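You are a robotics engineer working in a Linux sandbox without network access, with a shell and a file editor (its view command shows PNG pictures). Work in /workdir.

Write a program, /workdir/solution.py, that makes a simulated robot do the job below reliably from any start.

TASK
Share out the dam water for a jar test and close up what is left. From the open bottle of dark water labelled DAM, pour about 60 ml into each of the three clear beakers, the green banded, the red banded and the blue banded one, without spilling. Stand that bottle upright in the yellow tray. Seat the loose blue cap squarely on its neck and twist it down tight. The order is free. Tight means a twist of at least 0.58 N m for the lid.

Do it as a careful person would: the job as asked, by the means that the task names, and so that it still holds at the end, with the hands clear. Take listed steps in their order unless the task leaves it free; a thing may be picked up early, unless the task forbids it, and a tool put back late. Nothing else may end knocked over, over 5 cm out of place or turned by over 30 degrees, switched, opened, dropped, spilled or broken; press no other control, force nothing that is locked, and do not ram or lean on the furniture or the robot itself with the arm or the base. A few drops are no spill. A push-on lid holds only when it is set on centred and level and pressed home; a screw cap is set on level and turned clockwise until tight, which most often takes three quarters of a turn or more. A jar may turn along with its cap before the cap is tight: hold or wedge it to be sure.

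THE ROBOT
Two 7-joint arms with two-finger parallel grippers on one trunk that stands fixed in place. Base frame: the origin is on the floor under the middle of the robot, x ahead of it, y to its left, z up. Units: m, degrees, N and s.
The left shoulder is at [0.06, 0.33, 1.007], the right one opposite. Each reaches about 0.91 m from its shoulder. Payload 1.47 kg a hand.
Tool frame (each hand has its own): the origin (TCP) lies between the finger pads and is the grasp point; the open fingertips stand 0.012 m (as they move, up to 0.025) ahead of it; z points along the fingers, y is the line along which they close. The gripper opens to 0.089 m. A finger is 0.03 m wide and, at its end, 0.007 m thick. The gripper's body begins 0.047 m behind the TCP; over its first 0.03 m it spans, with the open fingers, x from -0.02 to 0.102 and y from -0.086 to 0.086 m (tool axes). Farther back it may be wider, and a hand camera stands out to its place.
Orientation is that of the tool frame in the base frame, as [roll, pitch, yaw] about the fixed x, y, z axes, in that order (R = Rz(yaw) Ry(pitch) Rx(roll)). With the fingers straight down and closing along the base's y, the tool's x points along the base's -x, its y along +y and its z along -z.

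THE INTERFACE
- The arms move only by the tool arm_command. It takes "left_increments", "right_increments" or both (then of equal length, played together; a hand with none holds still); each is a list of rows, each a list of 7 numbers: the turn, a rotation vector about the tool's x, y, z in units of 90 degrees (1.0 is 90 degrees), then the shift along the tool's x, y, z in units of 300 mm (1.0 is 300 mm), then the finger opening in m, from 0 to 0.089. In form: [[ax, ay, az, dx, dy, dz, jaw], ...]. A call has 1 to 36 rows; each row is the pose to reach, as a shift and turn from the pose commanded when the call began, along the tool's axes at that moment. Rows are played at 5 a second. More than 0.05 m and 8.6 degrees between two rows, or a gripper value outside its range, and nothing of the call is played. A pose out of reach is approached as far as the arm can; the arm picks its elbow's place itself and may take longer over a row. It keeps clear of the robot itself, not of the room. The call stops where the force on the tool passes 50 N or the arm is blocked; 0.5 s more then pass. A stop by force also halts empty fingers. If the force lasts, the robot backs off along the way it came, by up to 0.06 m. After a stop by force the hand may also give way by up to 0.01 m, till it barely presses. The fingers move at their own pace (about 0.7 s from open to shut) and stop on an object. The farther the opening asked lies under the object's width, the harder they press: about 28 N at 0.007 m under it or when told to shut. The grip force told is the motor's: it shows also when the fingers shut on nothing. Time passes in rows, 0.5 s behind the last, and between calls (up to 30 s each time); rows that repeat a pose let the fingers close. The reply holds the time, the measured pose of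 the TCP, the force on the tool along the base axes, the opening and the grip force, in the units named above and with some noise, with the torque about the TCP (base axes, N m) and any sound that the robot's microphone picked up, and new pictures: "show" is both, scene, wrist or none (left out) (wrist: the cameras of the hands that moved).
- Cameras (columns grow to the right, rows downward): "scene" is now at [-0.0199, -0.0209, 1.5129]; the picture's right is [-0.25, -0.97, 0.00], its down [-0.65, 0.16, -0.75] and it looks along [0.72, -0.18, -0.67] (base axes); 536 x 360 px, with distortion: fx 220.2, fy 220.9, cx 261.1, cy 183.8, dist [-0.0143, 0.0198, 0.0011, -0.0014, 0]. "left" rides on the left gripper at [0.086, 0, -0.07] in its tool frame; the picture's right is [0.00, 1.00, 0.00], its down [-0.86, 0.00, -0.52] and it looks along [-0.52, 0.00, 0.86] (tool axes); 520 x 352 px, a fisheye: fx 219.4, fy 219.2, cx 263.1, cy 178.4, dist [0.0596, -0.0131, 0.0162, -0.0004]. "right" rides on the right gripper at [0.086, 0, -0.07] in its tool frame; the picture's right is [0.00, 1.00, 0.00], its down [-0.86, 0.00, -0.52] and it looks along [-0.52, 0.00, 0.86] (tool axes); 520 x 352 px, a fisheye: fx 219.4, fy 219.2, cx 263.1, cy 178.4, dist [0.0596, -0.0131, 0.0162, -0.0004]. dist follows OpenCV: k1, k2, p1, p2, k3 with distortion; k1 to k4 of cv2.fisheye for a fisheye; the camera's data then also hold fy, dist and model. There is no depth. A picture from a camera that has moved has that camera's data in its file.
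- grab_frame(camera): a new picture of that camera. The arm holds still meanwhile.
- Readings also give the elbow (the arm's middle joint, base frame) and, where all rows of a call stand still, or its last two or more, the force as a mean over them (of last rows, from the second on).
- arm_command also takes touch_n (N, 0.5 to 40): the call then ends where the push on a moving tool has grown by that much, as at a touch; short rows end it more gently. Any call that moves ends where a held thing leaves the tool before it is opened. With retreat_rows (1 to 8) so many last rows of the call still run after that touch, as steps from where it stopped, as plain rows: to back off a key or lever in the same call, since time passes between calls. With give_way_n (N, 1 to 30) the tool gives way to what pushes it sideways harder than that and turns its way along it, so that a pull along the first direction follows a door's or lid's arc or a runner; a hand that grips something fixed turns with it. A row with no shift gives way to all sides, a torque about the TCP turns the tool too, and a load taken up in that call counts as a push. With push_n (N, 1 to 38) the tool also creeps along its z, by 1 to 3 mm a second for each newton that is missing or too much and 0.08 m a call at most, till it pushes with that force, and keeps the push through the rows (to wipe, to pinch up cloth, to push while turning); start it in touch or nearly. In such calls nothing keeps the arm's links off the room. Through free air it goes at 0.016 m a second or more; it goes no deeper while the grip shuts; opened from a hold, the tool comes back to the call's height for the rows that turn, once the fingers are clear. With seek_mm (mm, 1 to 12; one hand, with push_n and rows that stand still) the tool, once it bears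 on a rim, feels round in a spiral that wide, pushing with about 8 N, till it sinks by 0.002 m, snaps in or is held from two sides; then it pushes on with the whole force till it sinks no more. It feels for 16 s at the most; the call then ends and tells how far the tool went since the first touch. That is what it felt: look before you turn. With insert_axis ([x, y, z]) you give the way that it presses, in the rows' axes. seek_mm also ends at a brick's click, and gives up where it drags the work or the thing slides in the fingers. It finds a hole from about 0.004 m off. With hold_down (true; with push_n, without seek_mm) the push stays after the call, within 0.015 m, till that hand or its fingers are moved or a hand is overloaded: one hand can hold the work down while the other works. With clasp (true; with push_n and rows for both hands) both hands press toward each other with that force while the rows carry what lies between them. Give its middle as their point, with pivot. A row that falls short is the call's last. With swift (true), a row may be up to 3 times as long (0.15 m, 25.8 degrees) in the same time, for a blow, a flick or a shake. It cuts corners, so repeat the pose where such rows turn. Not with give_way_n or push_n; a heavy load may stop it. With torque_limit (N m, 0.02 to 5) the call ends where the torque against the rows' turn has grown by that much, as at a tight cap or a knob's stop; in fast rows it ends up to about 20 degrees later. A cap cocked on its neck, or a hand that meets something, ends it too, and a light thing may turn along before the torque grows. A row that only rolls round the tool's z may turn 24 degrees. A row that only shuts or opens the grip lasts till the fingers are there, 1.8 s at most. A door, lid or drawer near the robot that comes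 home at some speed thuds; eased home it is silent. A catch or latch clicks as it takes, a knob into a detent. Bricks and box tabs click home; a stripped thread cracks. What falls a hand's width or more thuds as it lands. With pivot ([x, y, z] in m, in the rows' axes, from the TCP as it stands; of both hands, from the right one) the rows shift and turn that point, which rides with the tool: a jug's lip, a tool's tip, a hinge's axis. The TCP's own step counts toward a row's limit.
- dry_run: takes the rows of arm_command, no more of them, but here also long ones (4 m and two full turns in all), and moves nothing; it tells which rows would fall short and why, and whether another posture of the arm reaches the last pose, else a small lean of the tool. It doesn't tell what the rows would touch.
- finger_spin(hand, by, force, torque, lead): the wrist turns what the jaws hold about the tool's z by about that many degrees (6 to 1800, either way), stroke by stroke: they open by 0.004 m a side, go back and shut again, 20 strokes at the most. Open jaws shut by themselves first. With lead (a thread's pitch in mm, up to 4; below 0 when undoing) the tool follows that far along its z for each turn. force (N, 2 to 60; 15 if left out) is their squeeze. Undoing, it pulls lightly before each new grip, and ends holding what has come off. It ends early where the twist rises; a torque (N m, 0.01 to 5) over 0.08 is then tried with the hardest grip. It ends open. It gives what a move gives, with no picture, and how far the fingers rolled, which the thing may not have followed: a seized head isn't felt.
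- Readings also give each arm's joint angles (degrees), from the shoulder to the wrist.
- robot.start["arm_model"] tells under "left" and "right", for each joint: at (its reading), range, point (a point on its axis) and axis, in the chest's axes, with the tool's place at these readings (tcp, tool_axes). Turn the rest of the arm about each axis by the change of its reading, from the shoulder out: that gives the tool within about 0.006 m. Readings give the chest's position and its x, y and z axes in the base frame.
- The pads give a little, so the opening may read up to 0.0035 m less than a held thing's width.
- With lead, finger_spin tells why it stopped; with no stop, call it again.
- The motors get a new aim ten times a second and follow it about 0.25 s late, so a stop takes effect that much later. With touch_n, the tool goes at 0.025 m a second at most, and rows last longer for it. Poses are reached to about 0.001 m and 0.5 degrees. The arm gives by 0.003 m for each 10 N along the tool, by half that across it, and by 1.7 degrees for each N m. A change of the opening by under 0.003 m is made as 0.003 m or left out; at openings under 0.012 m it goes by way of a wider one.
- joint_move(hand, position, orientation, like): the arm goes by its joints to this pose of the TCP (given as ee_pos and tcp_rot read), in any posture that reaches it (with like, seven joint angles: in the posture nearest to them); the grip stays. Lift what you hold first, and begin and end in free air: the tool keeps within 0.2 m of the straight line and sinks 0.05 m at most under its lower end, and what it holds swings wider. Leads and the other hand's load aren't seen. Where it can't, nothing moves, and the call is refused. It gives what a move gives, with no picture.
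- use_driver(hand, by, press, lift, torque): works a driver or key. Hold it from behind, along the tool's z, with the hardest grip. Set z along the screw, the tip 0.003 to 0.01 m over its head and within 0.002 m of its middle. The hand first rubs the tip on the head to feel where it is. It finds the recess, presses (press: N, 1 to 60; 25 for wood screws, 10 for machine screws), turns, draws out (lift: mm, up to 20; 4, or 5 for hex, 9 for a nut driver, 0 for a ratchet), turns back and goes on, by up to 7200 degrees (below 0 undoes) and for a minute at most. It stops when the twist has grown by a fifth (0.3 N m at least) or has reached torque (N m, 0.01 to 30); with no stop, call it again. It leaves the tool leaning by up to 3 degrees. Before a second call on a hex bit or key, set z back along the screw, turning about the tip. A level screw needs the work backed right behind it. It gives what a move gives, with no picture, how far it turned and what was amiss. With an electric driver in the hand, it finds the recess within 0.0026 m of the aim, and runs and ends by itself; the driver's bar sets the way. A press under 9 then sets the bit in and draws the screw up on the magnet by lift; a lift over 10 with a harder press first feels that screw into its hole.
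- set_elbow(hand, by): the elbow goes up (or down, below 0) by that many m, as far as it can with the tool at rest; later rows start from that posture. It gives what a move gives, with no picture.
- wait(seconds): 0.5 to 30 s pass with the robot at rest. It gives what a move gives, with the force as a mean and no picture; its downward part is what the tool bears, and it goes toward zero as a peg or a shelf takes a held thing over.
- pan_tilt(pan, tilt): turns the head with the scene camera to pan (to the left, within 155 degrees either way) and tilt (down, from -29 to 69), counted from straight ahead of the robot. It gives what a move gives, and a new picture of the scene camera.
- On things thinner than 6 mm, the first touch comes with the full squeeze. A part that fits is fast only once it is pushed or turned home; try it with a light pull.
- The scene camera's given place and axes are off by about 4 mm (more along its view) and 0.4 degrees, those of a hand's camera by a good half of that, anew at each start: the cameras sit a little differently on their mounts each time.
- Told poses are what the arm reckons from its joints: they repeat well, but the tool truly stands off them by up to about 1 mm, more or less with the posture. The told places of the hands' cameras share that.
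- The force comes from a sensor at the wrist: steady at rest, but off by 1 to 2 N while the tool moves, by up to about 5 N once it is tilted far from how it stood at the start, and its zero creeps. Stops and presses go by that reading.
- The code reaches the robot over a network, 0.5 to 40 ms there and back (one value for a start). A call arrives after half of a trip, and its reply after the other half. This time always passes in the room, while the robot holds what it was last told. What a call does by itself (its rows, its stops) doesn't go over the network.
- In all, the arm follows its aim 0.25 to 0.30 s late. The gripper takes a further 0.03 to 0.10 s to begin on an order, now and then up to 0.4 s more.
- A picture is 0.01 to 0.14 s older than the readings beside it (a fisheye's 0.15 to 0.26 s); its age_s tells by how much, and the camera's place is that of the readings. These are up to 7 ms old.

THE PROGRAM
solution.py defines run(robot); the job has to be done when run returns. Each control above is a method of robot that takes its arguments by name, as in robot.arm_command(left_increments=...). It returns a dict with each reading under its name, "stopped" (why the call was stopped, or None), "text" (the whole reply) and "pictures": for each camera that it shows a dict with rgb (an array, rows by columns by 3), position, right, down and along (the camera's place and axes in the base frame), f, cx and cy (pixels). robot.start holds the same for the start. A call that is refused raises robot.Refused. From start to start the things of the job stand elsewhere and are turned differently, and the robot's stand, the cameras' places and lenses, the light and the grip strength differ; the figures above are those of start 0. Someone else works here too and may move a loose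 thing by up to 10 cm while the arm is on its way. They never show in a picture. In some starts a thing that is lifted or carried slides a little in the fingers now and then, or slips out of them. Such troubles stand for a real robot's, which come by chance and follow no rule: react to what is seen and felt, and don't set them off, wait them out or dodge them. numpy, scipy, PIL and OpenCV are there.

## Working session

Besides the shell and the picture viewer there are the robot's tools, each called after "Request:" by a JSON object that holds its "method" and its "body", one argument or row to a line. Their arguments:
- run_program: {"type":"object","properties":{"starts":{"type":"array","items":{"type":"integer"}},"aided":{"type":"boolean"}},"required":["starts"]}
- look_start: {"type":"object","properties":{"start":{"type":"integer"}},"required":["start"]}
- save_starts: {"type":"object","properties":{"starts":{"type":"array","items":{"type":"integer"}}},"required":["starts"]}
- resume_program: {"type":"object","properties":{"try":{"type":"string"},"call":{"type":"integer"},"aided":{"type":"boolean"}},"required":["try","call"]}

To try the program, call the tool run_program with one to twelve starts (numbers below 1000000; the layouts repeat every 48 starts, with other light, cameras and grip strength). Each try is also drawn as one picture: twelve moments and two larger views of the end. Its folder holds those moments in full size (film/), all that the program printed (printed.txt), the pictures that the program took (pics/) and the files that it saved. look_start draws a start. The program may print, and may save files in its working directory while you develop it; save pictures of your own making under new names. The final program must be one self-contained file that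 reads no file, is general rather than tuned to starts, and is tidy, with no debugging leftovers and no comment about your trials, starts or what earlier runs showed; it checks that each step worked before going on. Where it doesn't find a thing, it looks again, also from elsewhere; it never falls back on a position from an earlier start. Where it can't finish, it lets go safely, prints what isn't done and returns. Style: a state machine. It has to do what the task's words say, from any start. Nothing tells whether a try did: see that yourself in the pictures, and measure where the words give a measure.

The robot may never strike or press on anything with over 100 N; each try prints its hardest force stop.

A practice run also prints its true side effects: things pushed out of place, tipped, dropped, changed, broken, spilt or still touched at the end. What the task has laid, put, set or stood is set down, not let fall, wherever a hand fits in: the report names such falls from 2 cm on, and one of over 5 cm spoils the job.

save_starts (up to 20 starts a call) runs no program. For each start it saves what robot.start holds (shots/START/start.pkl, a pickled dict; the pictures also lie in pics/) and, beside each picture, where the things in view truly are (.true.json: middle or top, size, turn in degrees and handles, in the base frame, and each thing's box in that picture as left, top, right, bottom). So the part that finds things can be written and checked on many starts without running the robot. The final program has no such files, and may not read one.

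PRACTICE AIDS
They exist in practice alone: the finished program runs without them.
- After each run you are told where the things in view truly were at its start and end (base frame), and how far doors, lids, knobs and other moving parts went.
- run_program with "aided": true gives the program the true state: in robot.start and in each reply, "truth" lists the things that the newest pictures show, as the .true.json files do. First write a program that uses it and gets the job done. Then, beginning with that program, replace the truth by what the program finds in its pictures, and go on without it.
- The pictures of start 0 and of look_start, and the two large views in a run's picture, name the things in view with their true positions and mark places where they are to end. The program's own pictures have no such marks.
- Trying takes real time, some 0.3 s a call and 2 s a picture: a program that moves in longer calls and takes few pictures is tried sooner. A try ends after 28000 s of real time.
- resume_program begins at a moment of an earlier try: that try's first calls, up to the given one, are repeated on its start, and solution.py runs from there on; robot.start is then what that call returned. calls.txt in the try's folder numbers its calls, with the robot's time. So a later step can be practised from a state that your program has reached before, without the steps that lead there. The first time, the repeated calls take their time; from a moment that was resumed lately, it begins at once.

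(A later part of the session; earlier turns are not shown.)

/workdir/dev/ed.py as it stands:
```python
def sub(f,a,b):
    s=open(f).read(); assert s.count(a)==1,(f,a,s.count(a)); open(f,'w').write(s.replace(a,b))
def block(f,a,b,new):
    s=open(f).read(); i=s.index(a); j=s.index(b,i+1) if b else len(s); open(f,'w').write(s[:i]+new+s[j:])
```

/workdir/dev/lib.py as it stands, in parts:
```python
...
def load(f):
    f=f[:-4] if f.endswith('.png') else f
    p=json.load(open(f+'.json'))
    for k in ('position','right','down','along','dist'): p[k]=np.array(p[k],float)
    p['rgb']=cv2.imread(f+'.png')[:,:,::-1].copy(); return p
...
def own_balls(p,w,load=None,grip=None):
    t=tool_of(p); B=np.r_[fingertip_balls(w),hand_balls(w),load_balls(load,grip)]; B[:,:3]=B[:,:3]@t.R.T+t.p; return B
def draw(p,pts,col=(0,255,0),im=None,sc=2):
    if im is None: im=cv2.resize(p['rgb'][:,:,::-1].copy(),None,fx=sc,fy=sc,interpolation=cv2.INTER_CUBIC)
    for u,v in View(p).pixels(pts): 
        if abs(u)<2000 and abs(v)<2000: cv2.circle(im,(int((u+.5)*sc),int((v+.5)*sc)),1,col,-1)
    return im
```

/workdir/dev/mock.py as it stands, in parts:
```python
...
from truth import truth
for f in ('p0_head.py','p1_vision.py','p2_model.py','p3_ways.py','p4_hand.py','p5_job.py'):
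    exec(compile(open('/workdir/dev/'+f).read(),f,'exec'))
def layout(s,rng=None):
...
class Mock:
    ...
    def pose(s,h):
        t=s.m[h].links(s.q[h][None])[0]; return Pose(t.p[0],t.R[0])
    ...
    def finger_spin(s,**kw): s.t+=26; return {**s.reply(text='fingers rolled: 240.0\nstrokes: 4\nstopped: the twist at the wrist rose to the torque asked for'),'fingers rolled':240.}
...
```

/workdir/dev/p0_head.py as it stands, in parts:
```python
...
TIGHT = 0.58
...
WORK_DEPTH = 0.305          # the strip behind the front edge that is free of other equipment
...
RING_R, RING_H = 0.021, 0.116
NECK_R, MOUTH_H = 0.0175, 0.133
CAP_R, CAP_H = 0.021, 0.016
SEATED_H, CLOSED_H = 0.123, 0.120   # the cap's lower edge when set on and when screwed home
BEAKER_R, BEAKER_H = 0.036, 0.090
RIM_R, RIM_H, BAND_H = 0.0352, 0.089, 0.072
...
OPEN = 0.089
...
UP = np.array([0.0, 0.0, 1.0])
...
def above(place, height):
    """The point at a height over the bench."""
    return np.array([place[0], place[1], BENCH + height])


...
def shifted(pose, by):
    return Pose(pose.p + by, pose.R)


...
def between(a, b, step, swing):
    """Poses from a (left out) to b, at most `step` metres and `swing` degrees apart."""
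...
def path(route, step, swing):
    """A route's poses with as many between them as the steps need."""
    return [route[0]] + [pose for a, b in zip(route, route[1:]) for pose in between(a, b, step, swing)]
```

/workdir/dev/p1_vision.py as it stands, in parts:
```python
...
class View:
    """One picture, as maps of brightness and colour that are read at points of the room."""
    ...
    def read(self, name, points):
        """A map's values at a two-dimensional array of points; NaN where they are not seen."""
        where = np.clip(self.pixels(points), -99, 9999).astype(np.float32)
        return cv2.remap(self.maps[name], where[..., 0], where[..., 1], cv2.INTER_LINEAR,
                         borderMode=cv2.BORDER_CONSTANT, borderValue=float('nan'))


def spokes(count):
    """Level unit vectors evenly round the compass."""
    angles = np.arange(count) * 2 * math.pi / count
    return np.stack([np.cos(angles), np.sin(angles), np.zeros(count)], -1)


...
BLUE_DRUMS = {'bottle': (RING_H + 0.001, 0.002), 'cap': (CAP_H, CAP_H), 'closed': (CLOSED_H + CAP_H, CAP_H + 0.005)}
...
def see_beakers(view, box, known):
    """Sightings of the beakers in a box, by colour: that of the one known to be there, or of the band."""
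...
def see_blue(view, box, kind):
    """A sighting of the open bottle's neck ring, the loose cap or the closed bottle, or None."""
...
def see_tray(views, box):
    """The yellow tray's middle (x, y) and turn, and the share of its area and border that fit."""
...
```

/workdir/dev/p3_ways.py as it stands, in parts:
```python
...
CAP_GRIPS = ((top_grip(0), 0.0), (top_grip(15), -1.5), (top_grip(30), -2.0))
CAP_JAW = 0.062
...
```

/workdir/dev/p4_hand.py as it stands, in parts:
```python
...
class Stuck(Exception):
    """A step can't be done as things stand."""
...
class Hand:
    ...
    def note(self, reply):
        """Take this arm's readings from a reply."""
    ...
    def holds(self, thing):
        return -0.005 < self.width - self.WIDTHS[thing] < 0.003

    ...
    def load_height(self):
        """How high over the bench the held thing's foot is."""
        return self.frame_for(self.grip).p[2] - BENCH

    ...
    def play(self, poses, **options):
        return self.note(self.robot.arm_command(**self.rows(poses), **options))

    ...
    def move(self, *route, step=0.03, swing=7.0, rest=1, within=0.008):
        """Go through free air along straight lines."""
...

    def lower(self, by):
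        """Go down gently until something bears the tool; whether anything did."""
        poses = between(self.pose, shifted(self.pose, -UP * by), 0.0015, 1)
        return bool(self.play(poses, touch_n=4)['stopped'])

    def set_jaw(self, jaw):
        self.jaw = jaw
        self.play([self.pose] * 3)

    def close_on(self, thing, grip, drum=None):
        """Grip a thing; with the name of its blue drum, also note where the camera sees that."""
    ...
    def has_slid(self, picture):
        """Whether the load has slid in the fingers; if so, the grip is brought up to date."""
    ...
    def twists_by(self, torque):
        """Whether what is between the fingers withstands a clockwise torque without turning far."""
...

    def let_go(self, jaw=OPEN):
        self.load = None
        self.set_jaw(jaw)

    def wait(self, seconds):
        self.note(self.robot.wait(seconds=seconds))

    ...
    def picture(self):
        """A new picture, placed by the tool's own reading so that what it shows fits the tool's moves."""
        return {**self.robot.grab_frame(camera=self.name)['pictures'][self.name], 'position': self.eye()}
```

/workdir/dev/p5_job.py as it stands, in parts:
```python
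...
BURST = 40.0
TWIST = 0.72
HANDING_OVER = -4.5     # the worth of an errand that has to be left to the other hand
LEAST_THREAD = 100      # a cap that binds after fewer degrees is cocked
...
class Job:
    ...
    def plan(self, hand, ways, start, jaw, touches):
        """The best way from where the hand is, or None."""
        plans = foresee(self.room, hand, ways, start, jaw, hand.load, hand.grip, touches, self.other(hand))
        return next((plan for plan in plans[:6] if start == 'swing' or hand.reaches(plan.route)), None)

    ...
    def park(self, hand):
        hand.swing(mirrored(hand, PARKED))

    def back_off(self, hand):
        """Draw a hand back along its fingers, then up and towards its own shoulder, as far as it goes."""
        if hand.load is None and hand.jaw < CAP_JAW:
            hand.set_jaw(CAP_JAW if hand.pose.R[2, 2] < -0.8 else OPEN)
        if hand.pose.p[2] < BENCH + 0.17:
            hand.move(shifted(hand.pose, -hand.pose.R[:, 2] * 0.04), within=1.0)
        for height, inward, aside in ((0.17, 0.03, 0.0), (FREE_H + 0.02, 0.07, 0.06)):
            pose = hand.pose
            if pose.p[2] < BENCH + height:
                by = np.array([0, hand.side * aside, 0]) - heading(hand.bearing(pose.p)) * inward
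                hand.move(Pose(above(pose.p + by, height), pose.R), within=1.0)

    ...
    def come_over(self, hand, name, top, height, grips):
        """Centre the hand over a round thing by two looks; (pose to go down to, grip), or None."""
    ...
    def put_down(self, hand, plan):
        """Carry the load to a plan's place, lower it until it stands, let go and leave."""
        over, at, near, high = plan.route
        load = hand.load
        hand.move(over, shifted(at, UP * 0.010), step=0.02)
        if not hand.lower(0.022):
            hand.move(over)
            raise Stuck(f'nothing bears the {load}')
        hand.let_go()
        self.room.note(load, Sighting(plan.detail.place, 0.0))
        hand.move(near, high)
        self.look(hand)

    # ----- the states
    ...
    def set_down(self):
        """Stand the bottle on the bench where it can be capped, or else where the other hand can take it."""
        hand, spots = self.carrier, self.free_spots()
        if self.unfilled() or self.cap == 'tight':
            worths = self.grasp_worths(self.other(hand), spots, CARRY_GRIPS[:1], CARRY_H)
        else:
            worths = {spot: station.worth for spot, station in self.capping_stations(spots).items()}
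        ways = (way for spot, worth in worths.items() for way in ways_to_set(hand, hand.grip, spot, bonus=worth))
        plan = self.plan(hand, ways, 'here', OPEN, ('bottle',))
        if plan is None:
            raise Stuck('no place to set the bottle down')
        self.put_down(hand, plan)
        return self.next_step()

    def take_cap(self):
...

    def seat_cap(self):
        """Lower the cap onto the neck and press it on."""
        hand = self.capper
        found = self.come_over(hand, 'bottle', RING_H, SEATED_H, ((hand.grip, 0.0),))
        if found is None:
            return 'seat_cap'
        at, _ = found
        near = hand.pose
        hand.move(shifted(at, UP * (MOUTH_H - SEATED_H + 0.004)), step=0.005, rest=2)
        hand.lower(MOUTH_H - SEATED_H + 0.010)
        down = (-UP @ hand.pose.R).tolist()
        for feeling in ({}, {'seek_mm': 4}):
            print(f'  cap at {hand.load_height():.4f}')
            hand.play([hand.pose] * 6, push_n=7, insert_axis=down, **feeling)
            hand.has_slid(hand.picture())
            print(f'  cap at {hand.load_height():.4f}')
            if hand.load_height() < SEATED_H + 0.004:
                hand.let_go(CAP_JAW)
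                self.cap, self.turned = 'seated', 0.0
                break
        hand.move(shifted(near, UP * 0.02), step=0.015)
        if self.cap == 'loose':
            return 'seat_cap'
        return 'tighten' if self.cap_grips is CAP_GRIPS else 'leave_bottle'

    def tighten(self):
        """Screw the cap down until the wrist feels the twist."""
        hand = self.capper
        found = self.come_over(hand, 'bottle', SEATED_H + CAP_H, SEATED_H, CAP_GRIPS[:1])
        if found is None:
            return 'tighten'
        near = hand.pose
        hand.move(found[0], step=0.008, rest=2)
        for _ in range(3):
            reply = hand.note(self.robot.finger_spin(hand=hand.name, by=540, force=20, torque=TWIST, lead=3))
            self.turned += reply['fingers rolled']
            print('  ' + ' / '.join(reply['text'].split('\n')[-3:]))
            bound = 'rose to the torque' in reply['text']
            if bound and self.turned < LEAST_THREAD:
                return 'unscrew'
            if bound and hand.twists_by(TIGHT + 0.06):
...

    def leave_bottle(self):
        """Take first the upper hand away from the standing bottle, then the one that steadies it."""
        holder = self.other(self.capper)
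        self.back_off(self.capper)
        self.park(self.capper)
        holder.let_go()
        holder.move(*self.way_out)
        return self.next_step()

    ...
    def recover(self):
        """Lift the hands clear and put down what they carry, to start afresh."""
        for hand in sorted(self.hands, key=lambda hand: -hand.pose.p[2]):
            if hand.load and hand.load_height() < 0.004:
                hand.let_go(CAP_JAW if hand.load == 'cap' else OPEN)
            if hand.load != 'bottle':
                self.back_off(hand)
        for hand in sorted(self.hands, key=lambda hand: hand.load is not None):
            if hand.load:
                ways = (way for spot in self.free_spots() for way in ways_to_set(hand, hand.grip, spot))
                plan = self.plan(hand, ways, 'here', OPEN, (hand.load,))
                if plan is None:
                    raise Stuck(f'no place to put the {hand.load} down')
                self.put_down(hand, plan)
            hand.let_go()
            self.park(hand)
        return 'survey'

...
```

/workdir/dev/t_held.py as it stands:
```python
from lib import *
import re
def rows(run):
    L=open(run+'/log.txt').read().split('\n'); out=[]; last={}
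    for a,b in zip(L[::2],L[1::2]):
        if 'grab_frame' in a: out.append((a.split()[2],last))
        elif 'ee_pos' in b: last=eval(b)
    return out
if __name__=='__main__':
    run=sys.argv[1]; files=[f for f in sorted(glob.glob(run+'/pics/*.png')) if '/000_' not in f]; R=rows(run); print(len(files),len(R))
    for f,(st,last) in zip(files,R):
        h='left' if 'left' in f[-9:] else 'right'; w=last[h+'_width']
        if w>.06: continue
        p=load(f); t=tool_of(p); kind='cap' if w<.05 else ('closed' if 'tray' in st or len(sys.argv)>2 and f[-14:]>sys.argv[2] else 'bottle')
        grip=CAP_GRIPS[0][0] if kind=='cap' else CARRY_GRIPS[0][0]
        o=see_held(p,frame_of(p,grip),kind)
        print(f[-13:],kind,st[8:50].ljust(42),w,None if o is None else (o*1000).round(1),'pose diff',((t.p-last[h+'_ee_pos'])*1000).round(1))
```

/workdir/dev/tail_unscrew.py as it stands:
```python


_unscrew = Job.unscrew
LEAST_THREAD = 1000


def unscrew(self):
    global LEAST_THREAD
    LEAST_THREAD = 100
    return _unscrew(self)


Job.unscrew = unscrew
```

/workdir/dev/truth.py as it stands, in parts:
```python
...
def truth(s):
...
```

Request:
{"method": "run_program", "body": {
  "starts": [13,39],
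  "aided": true
}}

```text
start 13: the program ran to its end; ended at 407 s after 225 calls; force stops 1, the hardest at 50 N; side effects: none; picture: runs/018_start13/film.png
truly, at the start (base frame, m): sample bottle middle [0.779, 0.275, 0.946], turned -39.0 degrees; green banded beaker middle [0.589, -0.006, 0.925], turned 176.0 degrees; red banded beaker middle [0.726, -0.113, 0.925], turned 58.0 degrees; blue banded beaker middle [0.62, 0.148, 0.925], turned 125.0 degrees; yellow fittings tray top [0.729, 0.494, 0.883], turned -90.0 degrees
truly, at the end (base frame, m): sample bottle middle [0.736, 0.492, 0.95], turned 22.0 degrees; green banded beaker middle [0.589, -0.006, 0.925], turned 176.0 degrees; red banded beaker middle [0.726, -0.113, 0.925], turned 58.0 degrees; blue banded beaker middle [0.62, 0.148, 0.925], turned 125.0 degrees; yellow fittings tray top [0.729, 0.494, 0.883], turned -90.0 degrees; lid middle [0.736, 0.492, 1.013], turned -113.0 degrees; fittings tray middle [0.729, 0.494, 0.9], turned -90.0 degrees
truly, parts that move: acidity meter read button slides from 0 (shut) to 3 (open) mm: -0 at the start, -0 to -0 on the way, -0 at the end; acidity meter power button slides from 0 (shut) to 3 (open) mm: -0 at the start, -0 to -0 on the way, -0 at the end; electrode arm slides from 0 (shut) to 90 (open) mm: 0.1 at the start, 0.1 to 0.1 on the way, 0.1 at the end; turbidity meter power button slides from 0 (shut) to 3 (open) mm: -0 at the start, -0 to -0 on the way, -0 at the end; ball valve handle turns from 0 (shut) to 90 (open) degrees: -0 at the start, -0 to -0 on the way, -0 at the end; pump rollers turns from 0 (shut) to 360 (open) degrees: -0 at the start, -0 to -0 on the way, -0 at the end; turbidity meter read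 button slides from 0 (shut) to 3 (open) mm: -0 at the start, -0 to -0 on the way, -0 at the end; turbidity meter zero button slides from 0 (shut) to 3 (open) mm: -0 at the start, -0 to -0 on the way, -0 at the end
survey
take_bottle
pour
  green: steepest 66.1, expected 40.0, seen 12.924015045166016
  green: steepest 73.2, expected 52.9, seen 58.23873634028919
pour
  red: steepest 78.1, expected 40.0, seen 36.624034550009796
  red: steepest 80.3, expected 60.0, seen 60.34709734460974
pour
  blue: steepest 85.5, expected 40.0, seen 46.32350783121295
  blue: steepest 86.9, expected 60.0, seen 62.03041393142345
pour
set_down
take_cap
steady_bottle
seat_cap
  cap at 0.1216
  cap at 0.1216
leave_bottle
steady_bottle
tighten
  fingers rolled: 258.0 / strokes: 4 / stopped: the twist at the wrist rose to the torque asked for
unscrew
  fingers rolled: -20.0 / strokes: 2 / stopped: it turns too hard, or the strokes slip, at about 1.10 N m 0.0621 [ 0.5986 -0.2209  1.0266]
  the right hand fell short
recover
  the right hand was stopped: stopped in row 3 (right hand): the force on the tool passed its limit at 50 N (the readings are from after the stop); the commanded pose is now the measured one
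recover
  the cap has left the right hand
recover
survey
steady_bottle
tighten
  fingers rolled: 1.0 / strokes: 2 / stopped: the twist at the wrist rose to the torque asked for
  twist 0.19
  twist 0.36
  twist 0.57
  twist 0.69
leave_bottle
take_bottle
stand_in_tray
survey
Done.

start 39: the program ran to its end; ended at 338 s after 185 calls; force stops 1, the hardest at 50 N; side effects: bottle dam tipped; picture: runs/018_start39/film.png
truly, at the start (base frame, m): sample bottle middle [0.788, -0.04, 0.946], turned -110.0 degrees; green banded beaker middle [0.584, -0.1, 0.925], turned -9.0 degrees; red banded beaker middle [0.637, -0.492, 0.925], turned 7.0 degrees; blue banded beaker middle [0.59, -0.339, 0.925], turned -159.0 degrees; yellow fittings tray top [0.694, 0.243, 0.883], turned 51.0 degrees; lid middle [0.63, -0.024, 0.888], turned 0.0 degrees
truly, at the end (base frame, m): sample bottle middle [0.781, -0.303, 0.91], turned -70.0 degrees; green banded beaker middle [0.584, -0.1, 0.925], turned -9.0 degrees; red banded beaker middle [0.637, -0.492, 0.925], turned 7.0 degrees; blue banded beaker middle [0.596, -0.336, 0.925], turned -158.0 degrees; yellow fittings tray top [0.694, 0.243, 0.883], turned 51.0 degrees
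truly, parts that move: ball valve handle turns from 0 (shut) to 90 (open) degrees: -0 at the start, -0 to -0 on the way, -0 at the end; turbidity meter read button slides from 0 (shut) to 3 (open) mm: -0 at the start, -0 to -0 on the way, -0 at the end; turbidity meter zero button slides from 0 (shut) to 3 (open) mm: -0 at the start, -0 to -0 on the way, -0 at the end; turbidity meter power button slides from 0 (shut) to 3 (open) mm: -0 at the start, -0 to -0 on the way, -0 at the end; elbows drawer slides from 0 (shut) to 368 (open) mm: 0 at the start, 0 to 0 on the way, 0 at the end; dosing pump dose dial turns from 0 (shut) to 120 (open) degrees: -0 at the start, -0 to -0 on the way, -0 at the end
survey
take_bottle
pour
  red: steepest 66.1, expected 40.0, seen 12.987120628356934
  red: steepest 73.2, expected 53.0, seen 60.36629227568218
pour
  green: steepest 78.2, expected 40.0, seen 37.119062963317866
  green: steepest 80.3, expected 60.0, seen 58.1406083253535
pour
  blue: steepest 85.4, expected 40.0, seen 39.667208511284336
  blue: steepest 87.6, expected 60.0, seen 59.76837837613237
pour
set_down
take_cap
steady_bottle
seat_cap
  cap at 0.1236
  cap at 0.1236
tighten
  fingers rolled: 264.0 / strokes: 4 / stopped: the twist at the wrist rose to the torque asked for
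unscrew
  fingers rolled: -20.0 / strokes: 2 / stopped: it turns too hard, or the strokes slip, at about 1.06 N m 0.062 [ 0.5964 -0.225   1.0277]
  the right hand fell short
recover
  the right hand was stopped: stopped in row 4 (right hand): the force on the tool passed its limit at 50 N (the readings are from after the stop); the commanded pose is now the measured one
recover
  the right hand was stopped: stopped in row 5 (left hand): the held thing left the tool; the commanded pose is now the measured one
recover
  the right hand fell short
recover
  the cap has left the right hand
recover
survey
  not found: bottle
recover
survey
  not found: bottle
give_up
recover
Not done: the cap is not tight; the bottle is not in the tray
```

```bash
cd /workdir/dev; cat > /tmp/e.py <<'EOF'
import sys; sys.path.insert(0,'/workdir/dev')
from ed import *
block('p4_hand.py','    def lower(self, by):','    def set_jaw(','''    def feel(self, rise, force):
        """Go gently up (or down, below zero) until a force resists; whether one did."""
        poses = between(self.pose, shifted(self.pose, UP * rise), 0.0015, 1)
        return bool(self.play(poses, touch_n=force)['stopped'])

''')
block('p4_hand.py','    def let_go(self','    def wait(','''    def spin(self, by, **options):
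        """Turn the cap between the fingers stroke by stroke; how far, and whether it then bound."""
        reply = self.note(self.robot.finger_spin(hand=self.name, by=by, force=20, lead=math.copysign(LEAD, by), **options))
        print('  ' + ' / '.join(reply['text'].split('\\n')[-3:]), self.width, self.pose.p)
        self.jaw = self.width
        return reply['fingers rolled'], 'rose to the torque' in reply['text']

    def let_go(self):
        """Open the fingers; less wide when they point down, as round the cap, where room is scarce."""
        self.load = None
        self.set_jaw(CAP_JAW if self.pose.R[2, 2] < -0.8 else OPEN)

''')
sub('p5_job.py','''        if hand.load is None and hand.jaw < CAP_JAW:
            hand.set_jaw(CAP_JAW if hand.pose.R[2, 2] < -0.8 else OPEN)
''','''        if hand.load is None:
            hand.let_go()
''')
sub('p5_job.py','if not hand.lower(0.022):','if not hand.feel(-0.022, TOUCH):')
block('p5_job.py','    def seat_cap(self):','    def leave_bottle(self):','''    def seat_cap(self):
        """Lower the cap onto the neck and press it on; if it stays on the rim, feel round for the fit."""
        hand = self.capper
        found = self.come_over(hand, 'bottle', RING_H, SEATED_H, ((hand.grip, 0.0),))
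        if found is None:
            return 'seat_cap'
        clear, down = shifted(hand.pose, UP * 0.02), (-UP @ hand.pose.R).tolist()
        hand.move(shifted(found[0], UP * (MOUTH_H - SEATED_H + 0.004)), step=0.005, rest=2)
        hand.feel(SEATED_H - MOUTH_H - 0.010, TOUCH)
        for feeling in ({}, {'seek_mm': 4}):
            print(f'  cap at {hand.load_height():.4f}')
            hand.play([hand.pose] * 6, push_n=7, insert_axis=down, **feeling)
            hand.has_slid(hand.picture())
            print(f'  cap at {hand.load_height():.4f}')
            if hand.load_height() < SEATED_H + 0.004:
                break
        if hand.load_height() < SEATED_H + 0.004 or hand.feel(0.015, PULL):
            hand.let_go()
            self.cap, self.turned = 'seated', 0.0
        hand.move(clear, step=0.015)
        if self.cap == 'loose':
            return 'seat_cap'
        return 'tighten' if self.cap_grips is CAP_GRIPS else 'leave_bottle'

    def tighten(self):
        """Run the cap down its thread lightly, twist it home, and prove the twist at the wrist."""
        hand = self.capper
        found = self.come_over(hand, 'bottle', SEATED_H + CAP_H, SEATED_H, CAP_GRIPS[:1])
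        if found is None:
            return 'tighten'
        clear = shifted(hand.pose, UP * 0.02)
        hand.move(found[0], step=0.008, rest=2)
        for torque in (SNUG, TWIST, TWIST):
            turned, bound = hand.spin(720, torque=torque)
            self.turned += turned
            if bound and self.turned < LEAST_THREAD:
                return 'unscrew'
            if bound and torque > TIGHT and hand.twists_by(TIGHT + 0.06):
                self.cap = 'tight'
                break
        hand.let_go()
        hand.move(clear, step=0.015)
        return 'leave_bottle' if self.cap == 'tight' else 'tighten'

    def unscrew(self):
        """Undo a cap that has bound too soon; it is then put down, to be gripped squarely anew."""
        hand = self.capper
        hand.spin(-540)
        if not hand.holds('cap'):
            raise Stuck('the cap does not come off')
        hand.close_on('cap', CAP_GRIPS[0][0])
        self.cap = 'loose'
        return 'recover'

''')
sub('p5_job.py','''                hand.let_go(CAP_JAW if hand.load == 'cap' else OPEN)
''','''                hand.let_go()
            elif hand.load == 'cap' and hand.feel(0.015, PULL):
                hand.let_go()
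                self.cap = 'seated'
''')
sub('p5_job.py','''                self.put_down(hand, plan)
            hand.let_go()
            self.park(hand)''','''                self.put_down(hand, plan)
            self.park(hand)''')
sub('p5_job.py','''TWIST = 0.72
''','''TOUCH, PULL = 4, 8      # the forces that tell that a load stands, and that the cap is fast on the neck
SNUG, TWIST = 0.2, 0.72  # the torques (N m) for running the cap down and for twisting it home
''')
sub('p0_head.py','''BEAKER_R, BEAKER_H =''','''LEAD = 3                            # the thread's pitch in millimetres
BEAKER_R, BEAKER_H =''')
sub('p5_job.py',"plan = self.plan(hand, ways, 'here', OPEN, (hand.load,))","plan = self.plan(hand, ways, 'here', CAP_JAW if hand.load == 'cap' else OPEN, (hand.load,))")
EOF
python3 /tmp/e.py; python3 mock.py 0 13;  ./mkdev.sh tail_log.py tail_unscrew.py
```

```text
0 Done. takes 2 rec 0 cap right sim 282 cpu 8 worst [(-3.0, 'bottle', 'right'), (-2.1, 'bottle', 'left')]
13 Done. takes 2 rec 0 cap right sim 309 cpu 9 worst [(-7.7, 'bottle', 'left'), (-2.7, 'cap', 'left')]
1560 /workdir/solution.py
```

Request:
{"method": "run_program", "body": {
  "starts": [39],
  "aided": true
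}}

```text
start 39: the program ran to its end; ended at 416 s after 216 calls; force stops 0; side effects: none; picture: runs/019_start39/film.png
truly, at the start (base frame, m): sample bottle middle [0.788, -0.04, 0.946], turned -110.0 degrees; green banded beaker middle [0.584, -0.1, 0.925], turned -9.0 degrees; red banded beaker middle [0.637, -0.492, 0.925], turned 7.0 degrees; blue banded beaker middle [0.59, -0.339, 0.925], turned -159.0 degrees; yellow fittings tray top [0.694, 0.243, 0.883], turned 51.0 degrees; lid middle [0.63, -0.024, 0.888], turned 0.0 degrees
truly, at the end (base frame, m): sample bottle middle [0.596, -0.225, 0.946], turned -107.0 degrees; green banded beaker middle [0.584, -0.1, 0.925], turned -9.0 degrees; red banded beaker middle [0.637, -0.492, 0.925], turned 7.0 degrees; blue banded beaker middle [0.59, -0.339, 0.925], turned -159.0 degrees; yellow fittings tray top [0.694, 0.243, 0.883], turned 51.0 degrees
truly, parts that move: ball valve handle turns from 0 (shut) to 90 (open) degrees: -0 at the start, -0 to -0 on the way, -0 at the end; turbidity meter read button slides from 0 (shut) to 3 (open) mm: -0 at the start, -0 to -0 on the way, -0 at the end; turbidity meter zero button slides from 0 (shut) to 3 (open) mm: -0 at the start, -0 to -0 on the way, -0 at the end; turbidity meter power button slides from 0 (shut) to 3 (open) mm: -0 at the start, -0 to -0 on the way, -0 at the end; elbows drawer slides from 0 (shut) to 368 (open) mm: 0 at the start, 0 to 0 on the way, 0 at the end; tees drawer slides from 0 (shut) to 368 (open) mm: 0 at the start, 0 to 0 on the way, 0 at the end; dosing pump dose dial turns from 0 (shut) to 120 (open) degrees: -0 at the start, -0 to -0 on the way, -0 at the end
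survey
take_bottle
pour
  red: steepest 66.1, expected 40.0, seen 12.388012886047363
  red: steepest 73.2, expected 52.4, seen 58.6541504638875
pour
  green: steepest 78.2, expected 40.0, seen 37.79558528567096
  green: steepest 80.2, expected 60.0, seen 57.732889467713825
pour
  blue: steepest 85.3, expected 40.0, seen 40.21313713260498
  blue: steepest 87.4, expected 60.0, seen 55.43438586808747
  blue: steepest 87.3, expected 60.0, seen 56.48083878517687
pour
set_down
take_cap
steady_bottle
seat_cap
  cap at 0.1238
  cap at 0.1237
tighten
  fingers rolled: 239.0 / strokes: 4 / stopped: the twist at the wrist rose to the torque asked for 0.062 [ 0.5962 -0.2242  1.027 ]
unscrew
  fingers rolled: -371.0 / strokes: 4 / stopped: it has come off its thread and is still held 0.0413 [ 0.5969 -0.2248  1.0367]
recover
survey
take_cap
take_bottle
  the right hand has no clear way to the bottle
recover
survey
take_cap
take_bottle
  the right hand has no clear way to the bottle
recover
survey
take_cap
take_bottle
  the right hand has no clear way to the bottle
recover
survey
take_cap
take_bottle
  the right hand has no clear way to the bottle
recover
survey
give_up
recover
Not done: the cap is not tight; the bottle is not in the tray
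```

View /workdir/runs/019_start39/film.png

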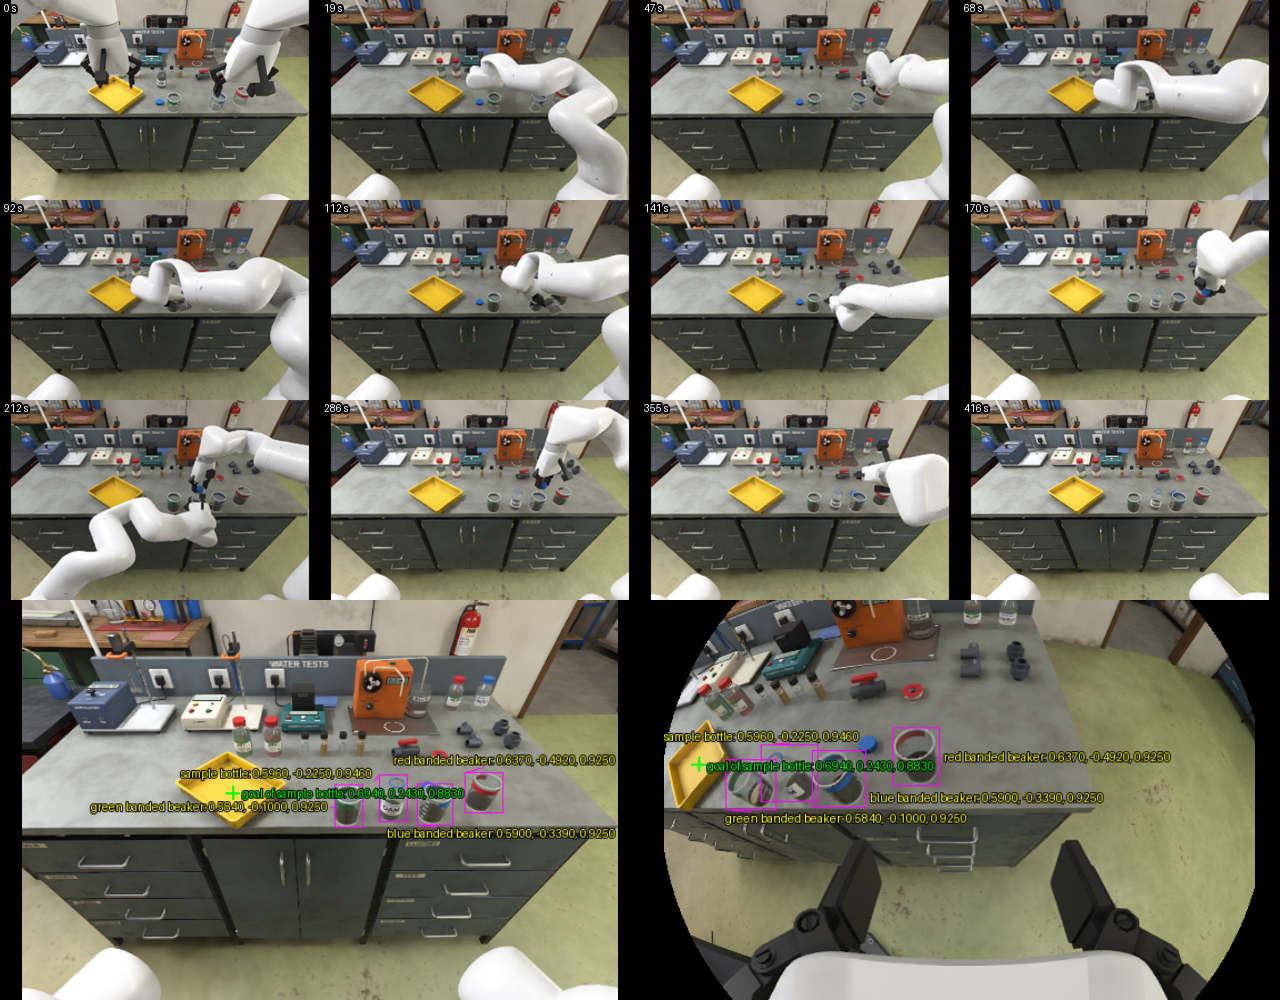

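```bash
cd /workdir/dev; cat > lg.py <<'EOF'
import sys,re
run,a,b=sys.argv[1],int(sys.argv[2]),int(sys.argv[3]); keys=sys.argv[4:] or ['ee_pos']
L=open(run+'/log.txt').read().split('\n'); i=0
while i<len(L)-1:
    l=L[i]; n=int(l.split()[0]); d={}
    if L[i+1].startswith('    '): d=eval(L[i+1]); i+=1
    i+=1
    if a<=n<=b:
        l=re.sub(r'"(left|right) joints allow[^"]*"(, )?','',l).replace('arm_command ','').replace('<attempt','').replace('<run','').replace('play<','')
        print(l[:190],*[f'{k[0]}:{v}' for k,v in d.items() if any(k.endswith(x) for x in keys)])
EOF
python3 lg.py ../runs/019_start39 120 160
```

```text
120 seat_cap t=198.6 [] l:[0.5978, -0.2253, 0.9277] r:[0.597, -0.2313, 1.0351]
121 grab_frame picture<seat_cap t=None ['taken']
122 set_jaw<let_go<seat_cap t=200.7 [] l:[0.5978, -0.2253, 0.9277] r:[0.597, -0.2313, 1.0352]
123 move<seat_cap t=202.0 [] l:[0.5978, -0.2253, 0.9277] r:[0.5985, -0.2334, 1.0746]
124 dry_run reaches<<genexpr><plan<plan_approach<come_over t=None ['every row is in reach']
125 move<come_over<tighten t=204.4 [] l:[0.5979, -0.2251, 0.9277] r:[0.6073, -0.2469, 1.1037]
126 grab_frame picture<view<look<still_there<come_over t=None ['taken']
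127 move<come_over<tighten t=208.3 [] l:[0.5978, -0.2253, 0.9277] r:[0.5748, -0.2357, 1.1042]
128 grab_frame picture<view<look<still_there<come_over t=None ['taken']
129 move<come_over<tighten t=210.2 [] l:[0.5978, -0.2253, 0.9277] r:[0.5962, -0.2236, 1.0544]
130 move<tighten t=212.0 [] l:[0.5979, -0.2253, 0.9277] r:[0.5961, -0.2255, 1.0293]
131 finger_spin spin<tighten t=237.9 ['fingers rolled: 239.0', 'strokes: 4', 'stopped: the twist at the wrist rose to the torque asked for'] l:[0.5978, -0.2253, 0.9277] r:[0.5962, -0.2242, 1.027]
132 finger_spin spin<unscrew<unscrew t=268.6 ['fingers rolled: -371.0', 'strokes: 4', 'stopped: it has come off its thread and is still held'] l:[0.5982, -0.2253, 0.9278] r:[0.5969, -0.2248, 1.0367]
133 set_jaw<close_on<unscrew<unscrew t=269.7 [] l:[0.5982, -0.2253, 0.9278] r:[0.5969, -0.2248, 1.0366]
134 feel<recover t=272.3 [] l:[0.5982, -0.2253, 0.9278] r:[0.5969, -0.2244, 1.0514]
135 move<back_off<recover t=273.8 [] l:[0.598, -0.2256, 0.9278] r:[0.5276, -0.2982, 1.1101]
136 set_jaw<let_go<recover t=275.4 [] l:[0.598, -0.2256, 0.9277] r:[0.5281, -0.2977, 1.1099]
137 set_jaw<let_go<back_off<recover t=276.5 [] l:[0.598, -0.2256, 0.9278] r:[0.5281, -0.2977, 1.11]
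138 move<back_off<recover t=277.6 [] l:[0.5578, -0.2249, 0.9316] r:[0.5281, -0.2978, 1.11]
139 move<back_off<recover t=279.4 [] l:[0.5385, -0.2019, 1.0502] r:[0.5281, -0.2977, 1.1099]
140 move<back_off<recover t=281.1 [] l:[0.4909, -0.0899, 1.1099] r:[0.5281, -0.2975, 1.1099]
141 joint_move swing<park<recover t=285.8 [] l:[0.38, 0.5805, 1.1996] r:[0.528, -0.2978, 1.1099]
142 dry_run reaches<<genexpr><plan<recover t=None ['every row is in reach']
143 move<put_down<recover t=292.9 [] l:[0.3802, 0.5804, 1.1995] r:[0.7029, -0.3645, 0.9159]
144 feel<put_down<recover t=295.3 ["stopped in row 9 (right hand): the force on the tool changed by as much as was asked; the commanded pose now lies on the row's line, as far along as the t l:[0.3802, 0.5804, 1.1995] r:[0.7029, -0.3646, 0.9076]
145 set_jaw<let_go<put_down<recover t=296.8 [] l:[0.3802, 0.5804, 1.1995] r:[0.7029, -0.3647, 0.9077]
146 move<put_down<recover t=299.2 [] l:[0.3802, 0.5804, 1.1995] r:[0.6499, -0.4119, 1.0896]
147 grab_frame picture<view<look<put_down<recover t=None ['taken']
148 joint_move swing<park<recover t=304.2 [] l:[0.3802, 0.5804, 1.1995] r:[0.3797, -0.5805, 1.1997]
149 joint_move swing<survey t=306.7 [] l:[0.3802, 0.5804, 1.1994] r:[0.4702, -0.2796, 1.1799]
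150 joint_move swing<survey t=309.3 [] l:[0.4699, 0.2798, 1.1805] r:[0.4702, -0.28, 1.1802]
151 grab_frame picture<view<survey t=None ['taken']
152 grab_frame picture<view<survey t=None ['taken']
153 joint_move swing<park<take_cap t=313.1 [] l:[0.3797, 0.5804, 1.2002] r:[0.4703, -0.2799, 1.1801]
154 joint_move swing<plan_approach<come_over<take_cap t=315.8 [] l:[0.38, 0.58, 1.2001] r:[0.6591, -0.3407, 1.0895]
155 grab_frame picture<view<look<plan_approach<come_over t=None ['taken']
156 dry_run reaches<<genexpr><plan<plan_approach<come_over t=None ['every row is in reach']
157 move<come_over<take_cap t=318.4 [] l:[0.38, 0.5799, 1.2] r:[0.7025, -0.3399, 0.9815]
158 grab_frame picture<view<look<still_there<come_over t=None ['taken']
159 move<come_over<take_cap t=320.2 [] l:[0.38, 0.5799, 1.2] r:[0.652, -0.3379, 1.0903]
160 set_jaw<let_go<back_off<recover t=321.8 [] l:[0.38, 0.5799, 1.2] r:[0.6522, -0.3379, 1.0899]
```

```bash
cd /workdir/dev; cat > t_look.py <<'EOF'
from lib import *
from t_held import rows
def looks(run):
    files=[f for f in sorted(glob.glob(run+'/pics/*.png')) if '/000_' not in f]
    L=[l for l in open(run+'/log.txt') if 'grab_frame' in l]
    return [(int(l.split()[0]),f,st,last) for f,l,(st,last) in zip(files,L,rows(run))]
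if __name__=='__main__':
    run,a,b=sys.argv[1],int(sys.argv[2]),int(sys.argv[3]); s=int(run.split('start')[-1].rstrip('/')); edge=json.load(open('edges.json'))[str(s%48)]['edge']; box=(edge,edge+WORK_DEPTH,-.8,.8)
    known={k:np.array(v) for k,v in truth(s%48).items()}
    for n,f,st,last in looks(run):
        if not a<=n<=b: continue
        h='left' if 'left' in f[-9:] else 'right'; p=load(f); v=View(p,own_balls(p,last[h+'_width']))
        seen=see_beakers(v,box,known); seen.update({k:see_blue(v,box,k) for k in BLUE_DRUMS}); t,fit=see_tray([v],box)
        print(n,f[-14:],st[:40],{k:(*s.place.round(3).tolist(),round(s.worth,1)) for k,s in seen.items() if s},'tray',t,round(fit,2))
EOF
python3 t_look.py ../runs/019_start39 147 158 | sed 's/np.float64//g'
```

```text
147 /178_right.png picture<view<look<put_down<recover {'blue': (0.593, -0.342, (4.4)), 'red': (0.639, -0.493, (2.5)), 'bottle': (0.6, -0.231, (4.3)), 'cap': (0.704, -0.367, (3.8))} tray [  0.865  -0.275 136.   ] 0.05
151 /183_right.png picture<view<survey<attempt<run {'red': (0.64, -0.493, (2.4)), 'blue': (0.593, -0.341, (2.6)), 'green': (0.586, -0.104, (2.5)), 'bottle': (0.598, -0.227, (2.8)), 'cap': (0.706, -0.366, (1.6))} tray [ 0.695  0.23  52.   ] 0.83
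152 s/184_left.png picture<view<survey<attempt<run {'green': (0.586, -0.099, (1.7)), 'bottle': (0.598, -0.225, (1.0)), 'cap': (0.706, -0.366, (1.3))} tray [ 0.7   0.24 52.  ] 0.78
155 /187_right.png picture<view<look<plan_approach<come_ove {'blue': (0.591, -0.341, (4.5)), 'cap': (0.702, -0.365, (3.6))} tray [ 0.945  0.12  60.   ] 0.06
158 /190_right.png picture<view<look<still_there<come_over {'blue': (0.592, -0.341, (4.4)), 'bottle': (0.642, -0.38, (3.1)), 'cap': (0.702, -0.365, (5.3))} tray [  0.715  -0.56  176.   ] 0.04
```

```bash
cd /workdir/dev; python3 - <<'EOF'
from lib import *
p=load('../runs/019_start39/pics/190_right.png')
im=draw(p,above((.642,-.38),RING_H)+spokes(24)*CAP_R)
cv2.imwrite('/tmp/m.png',im)
EOF
```

```text
(no output)
```

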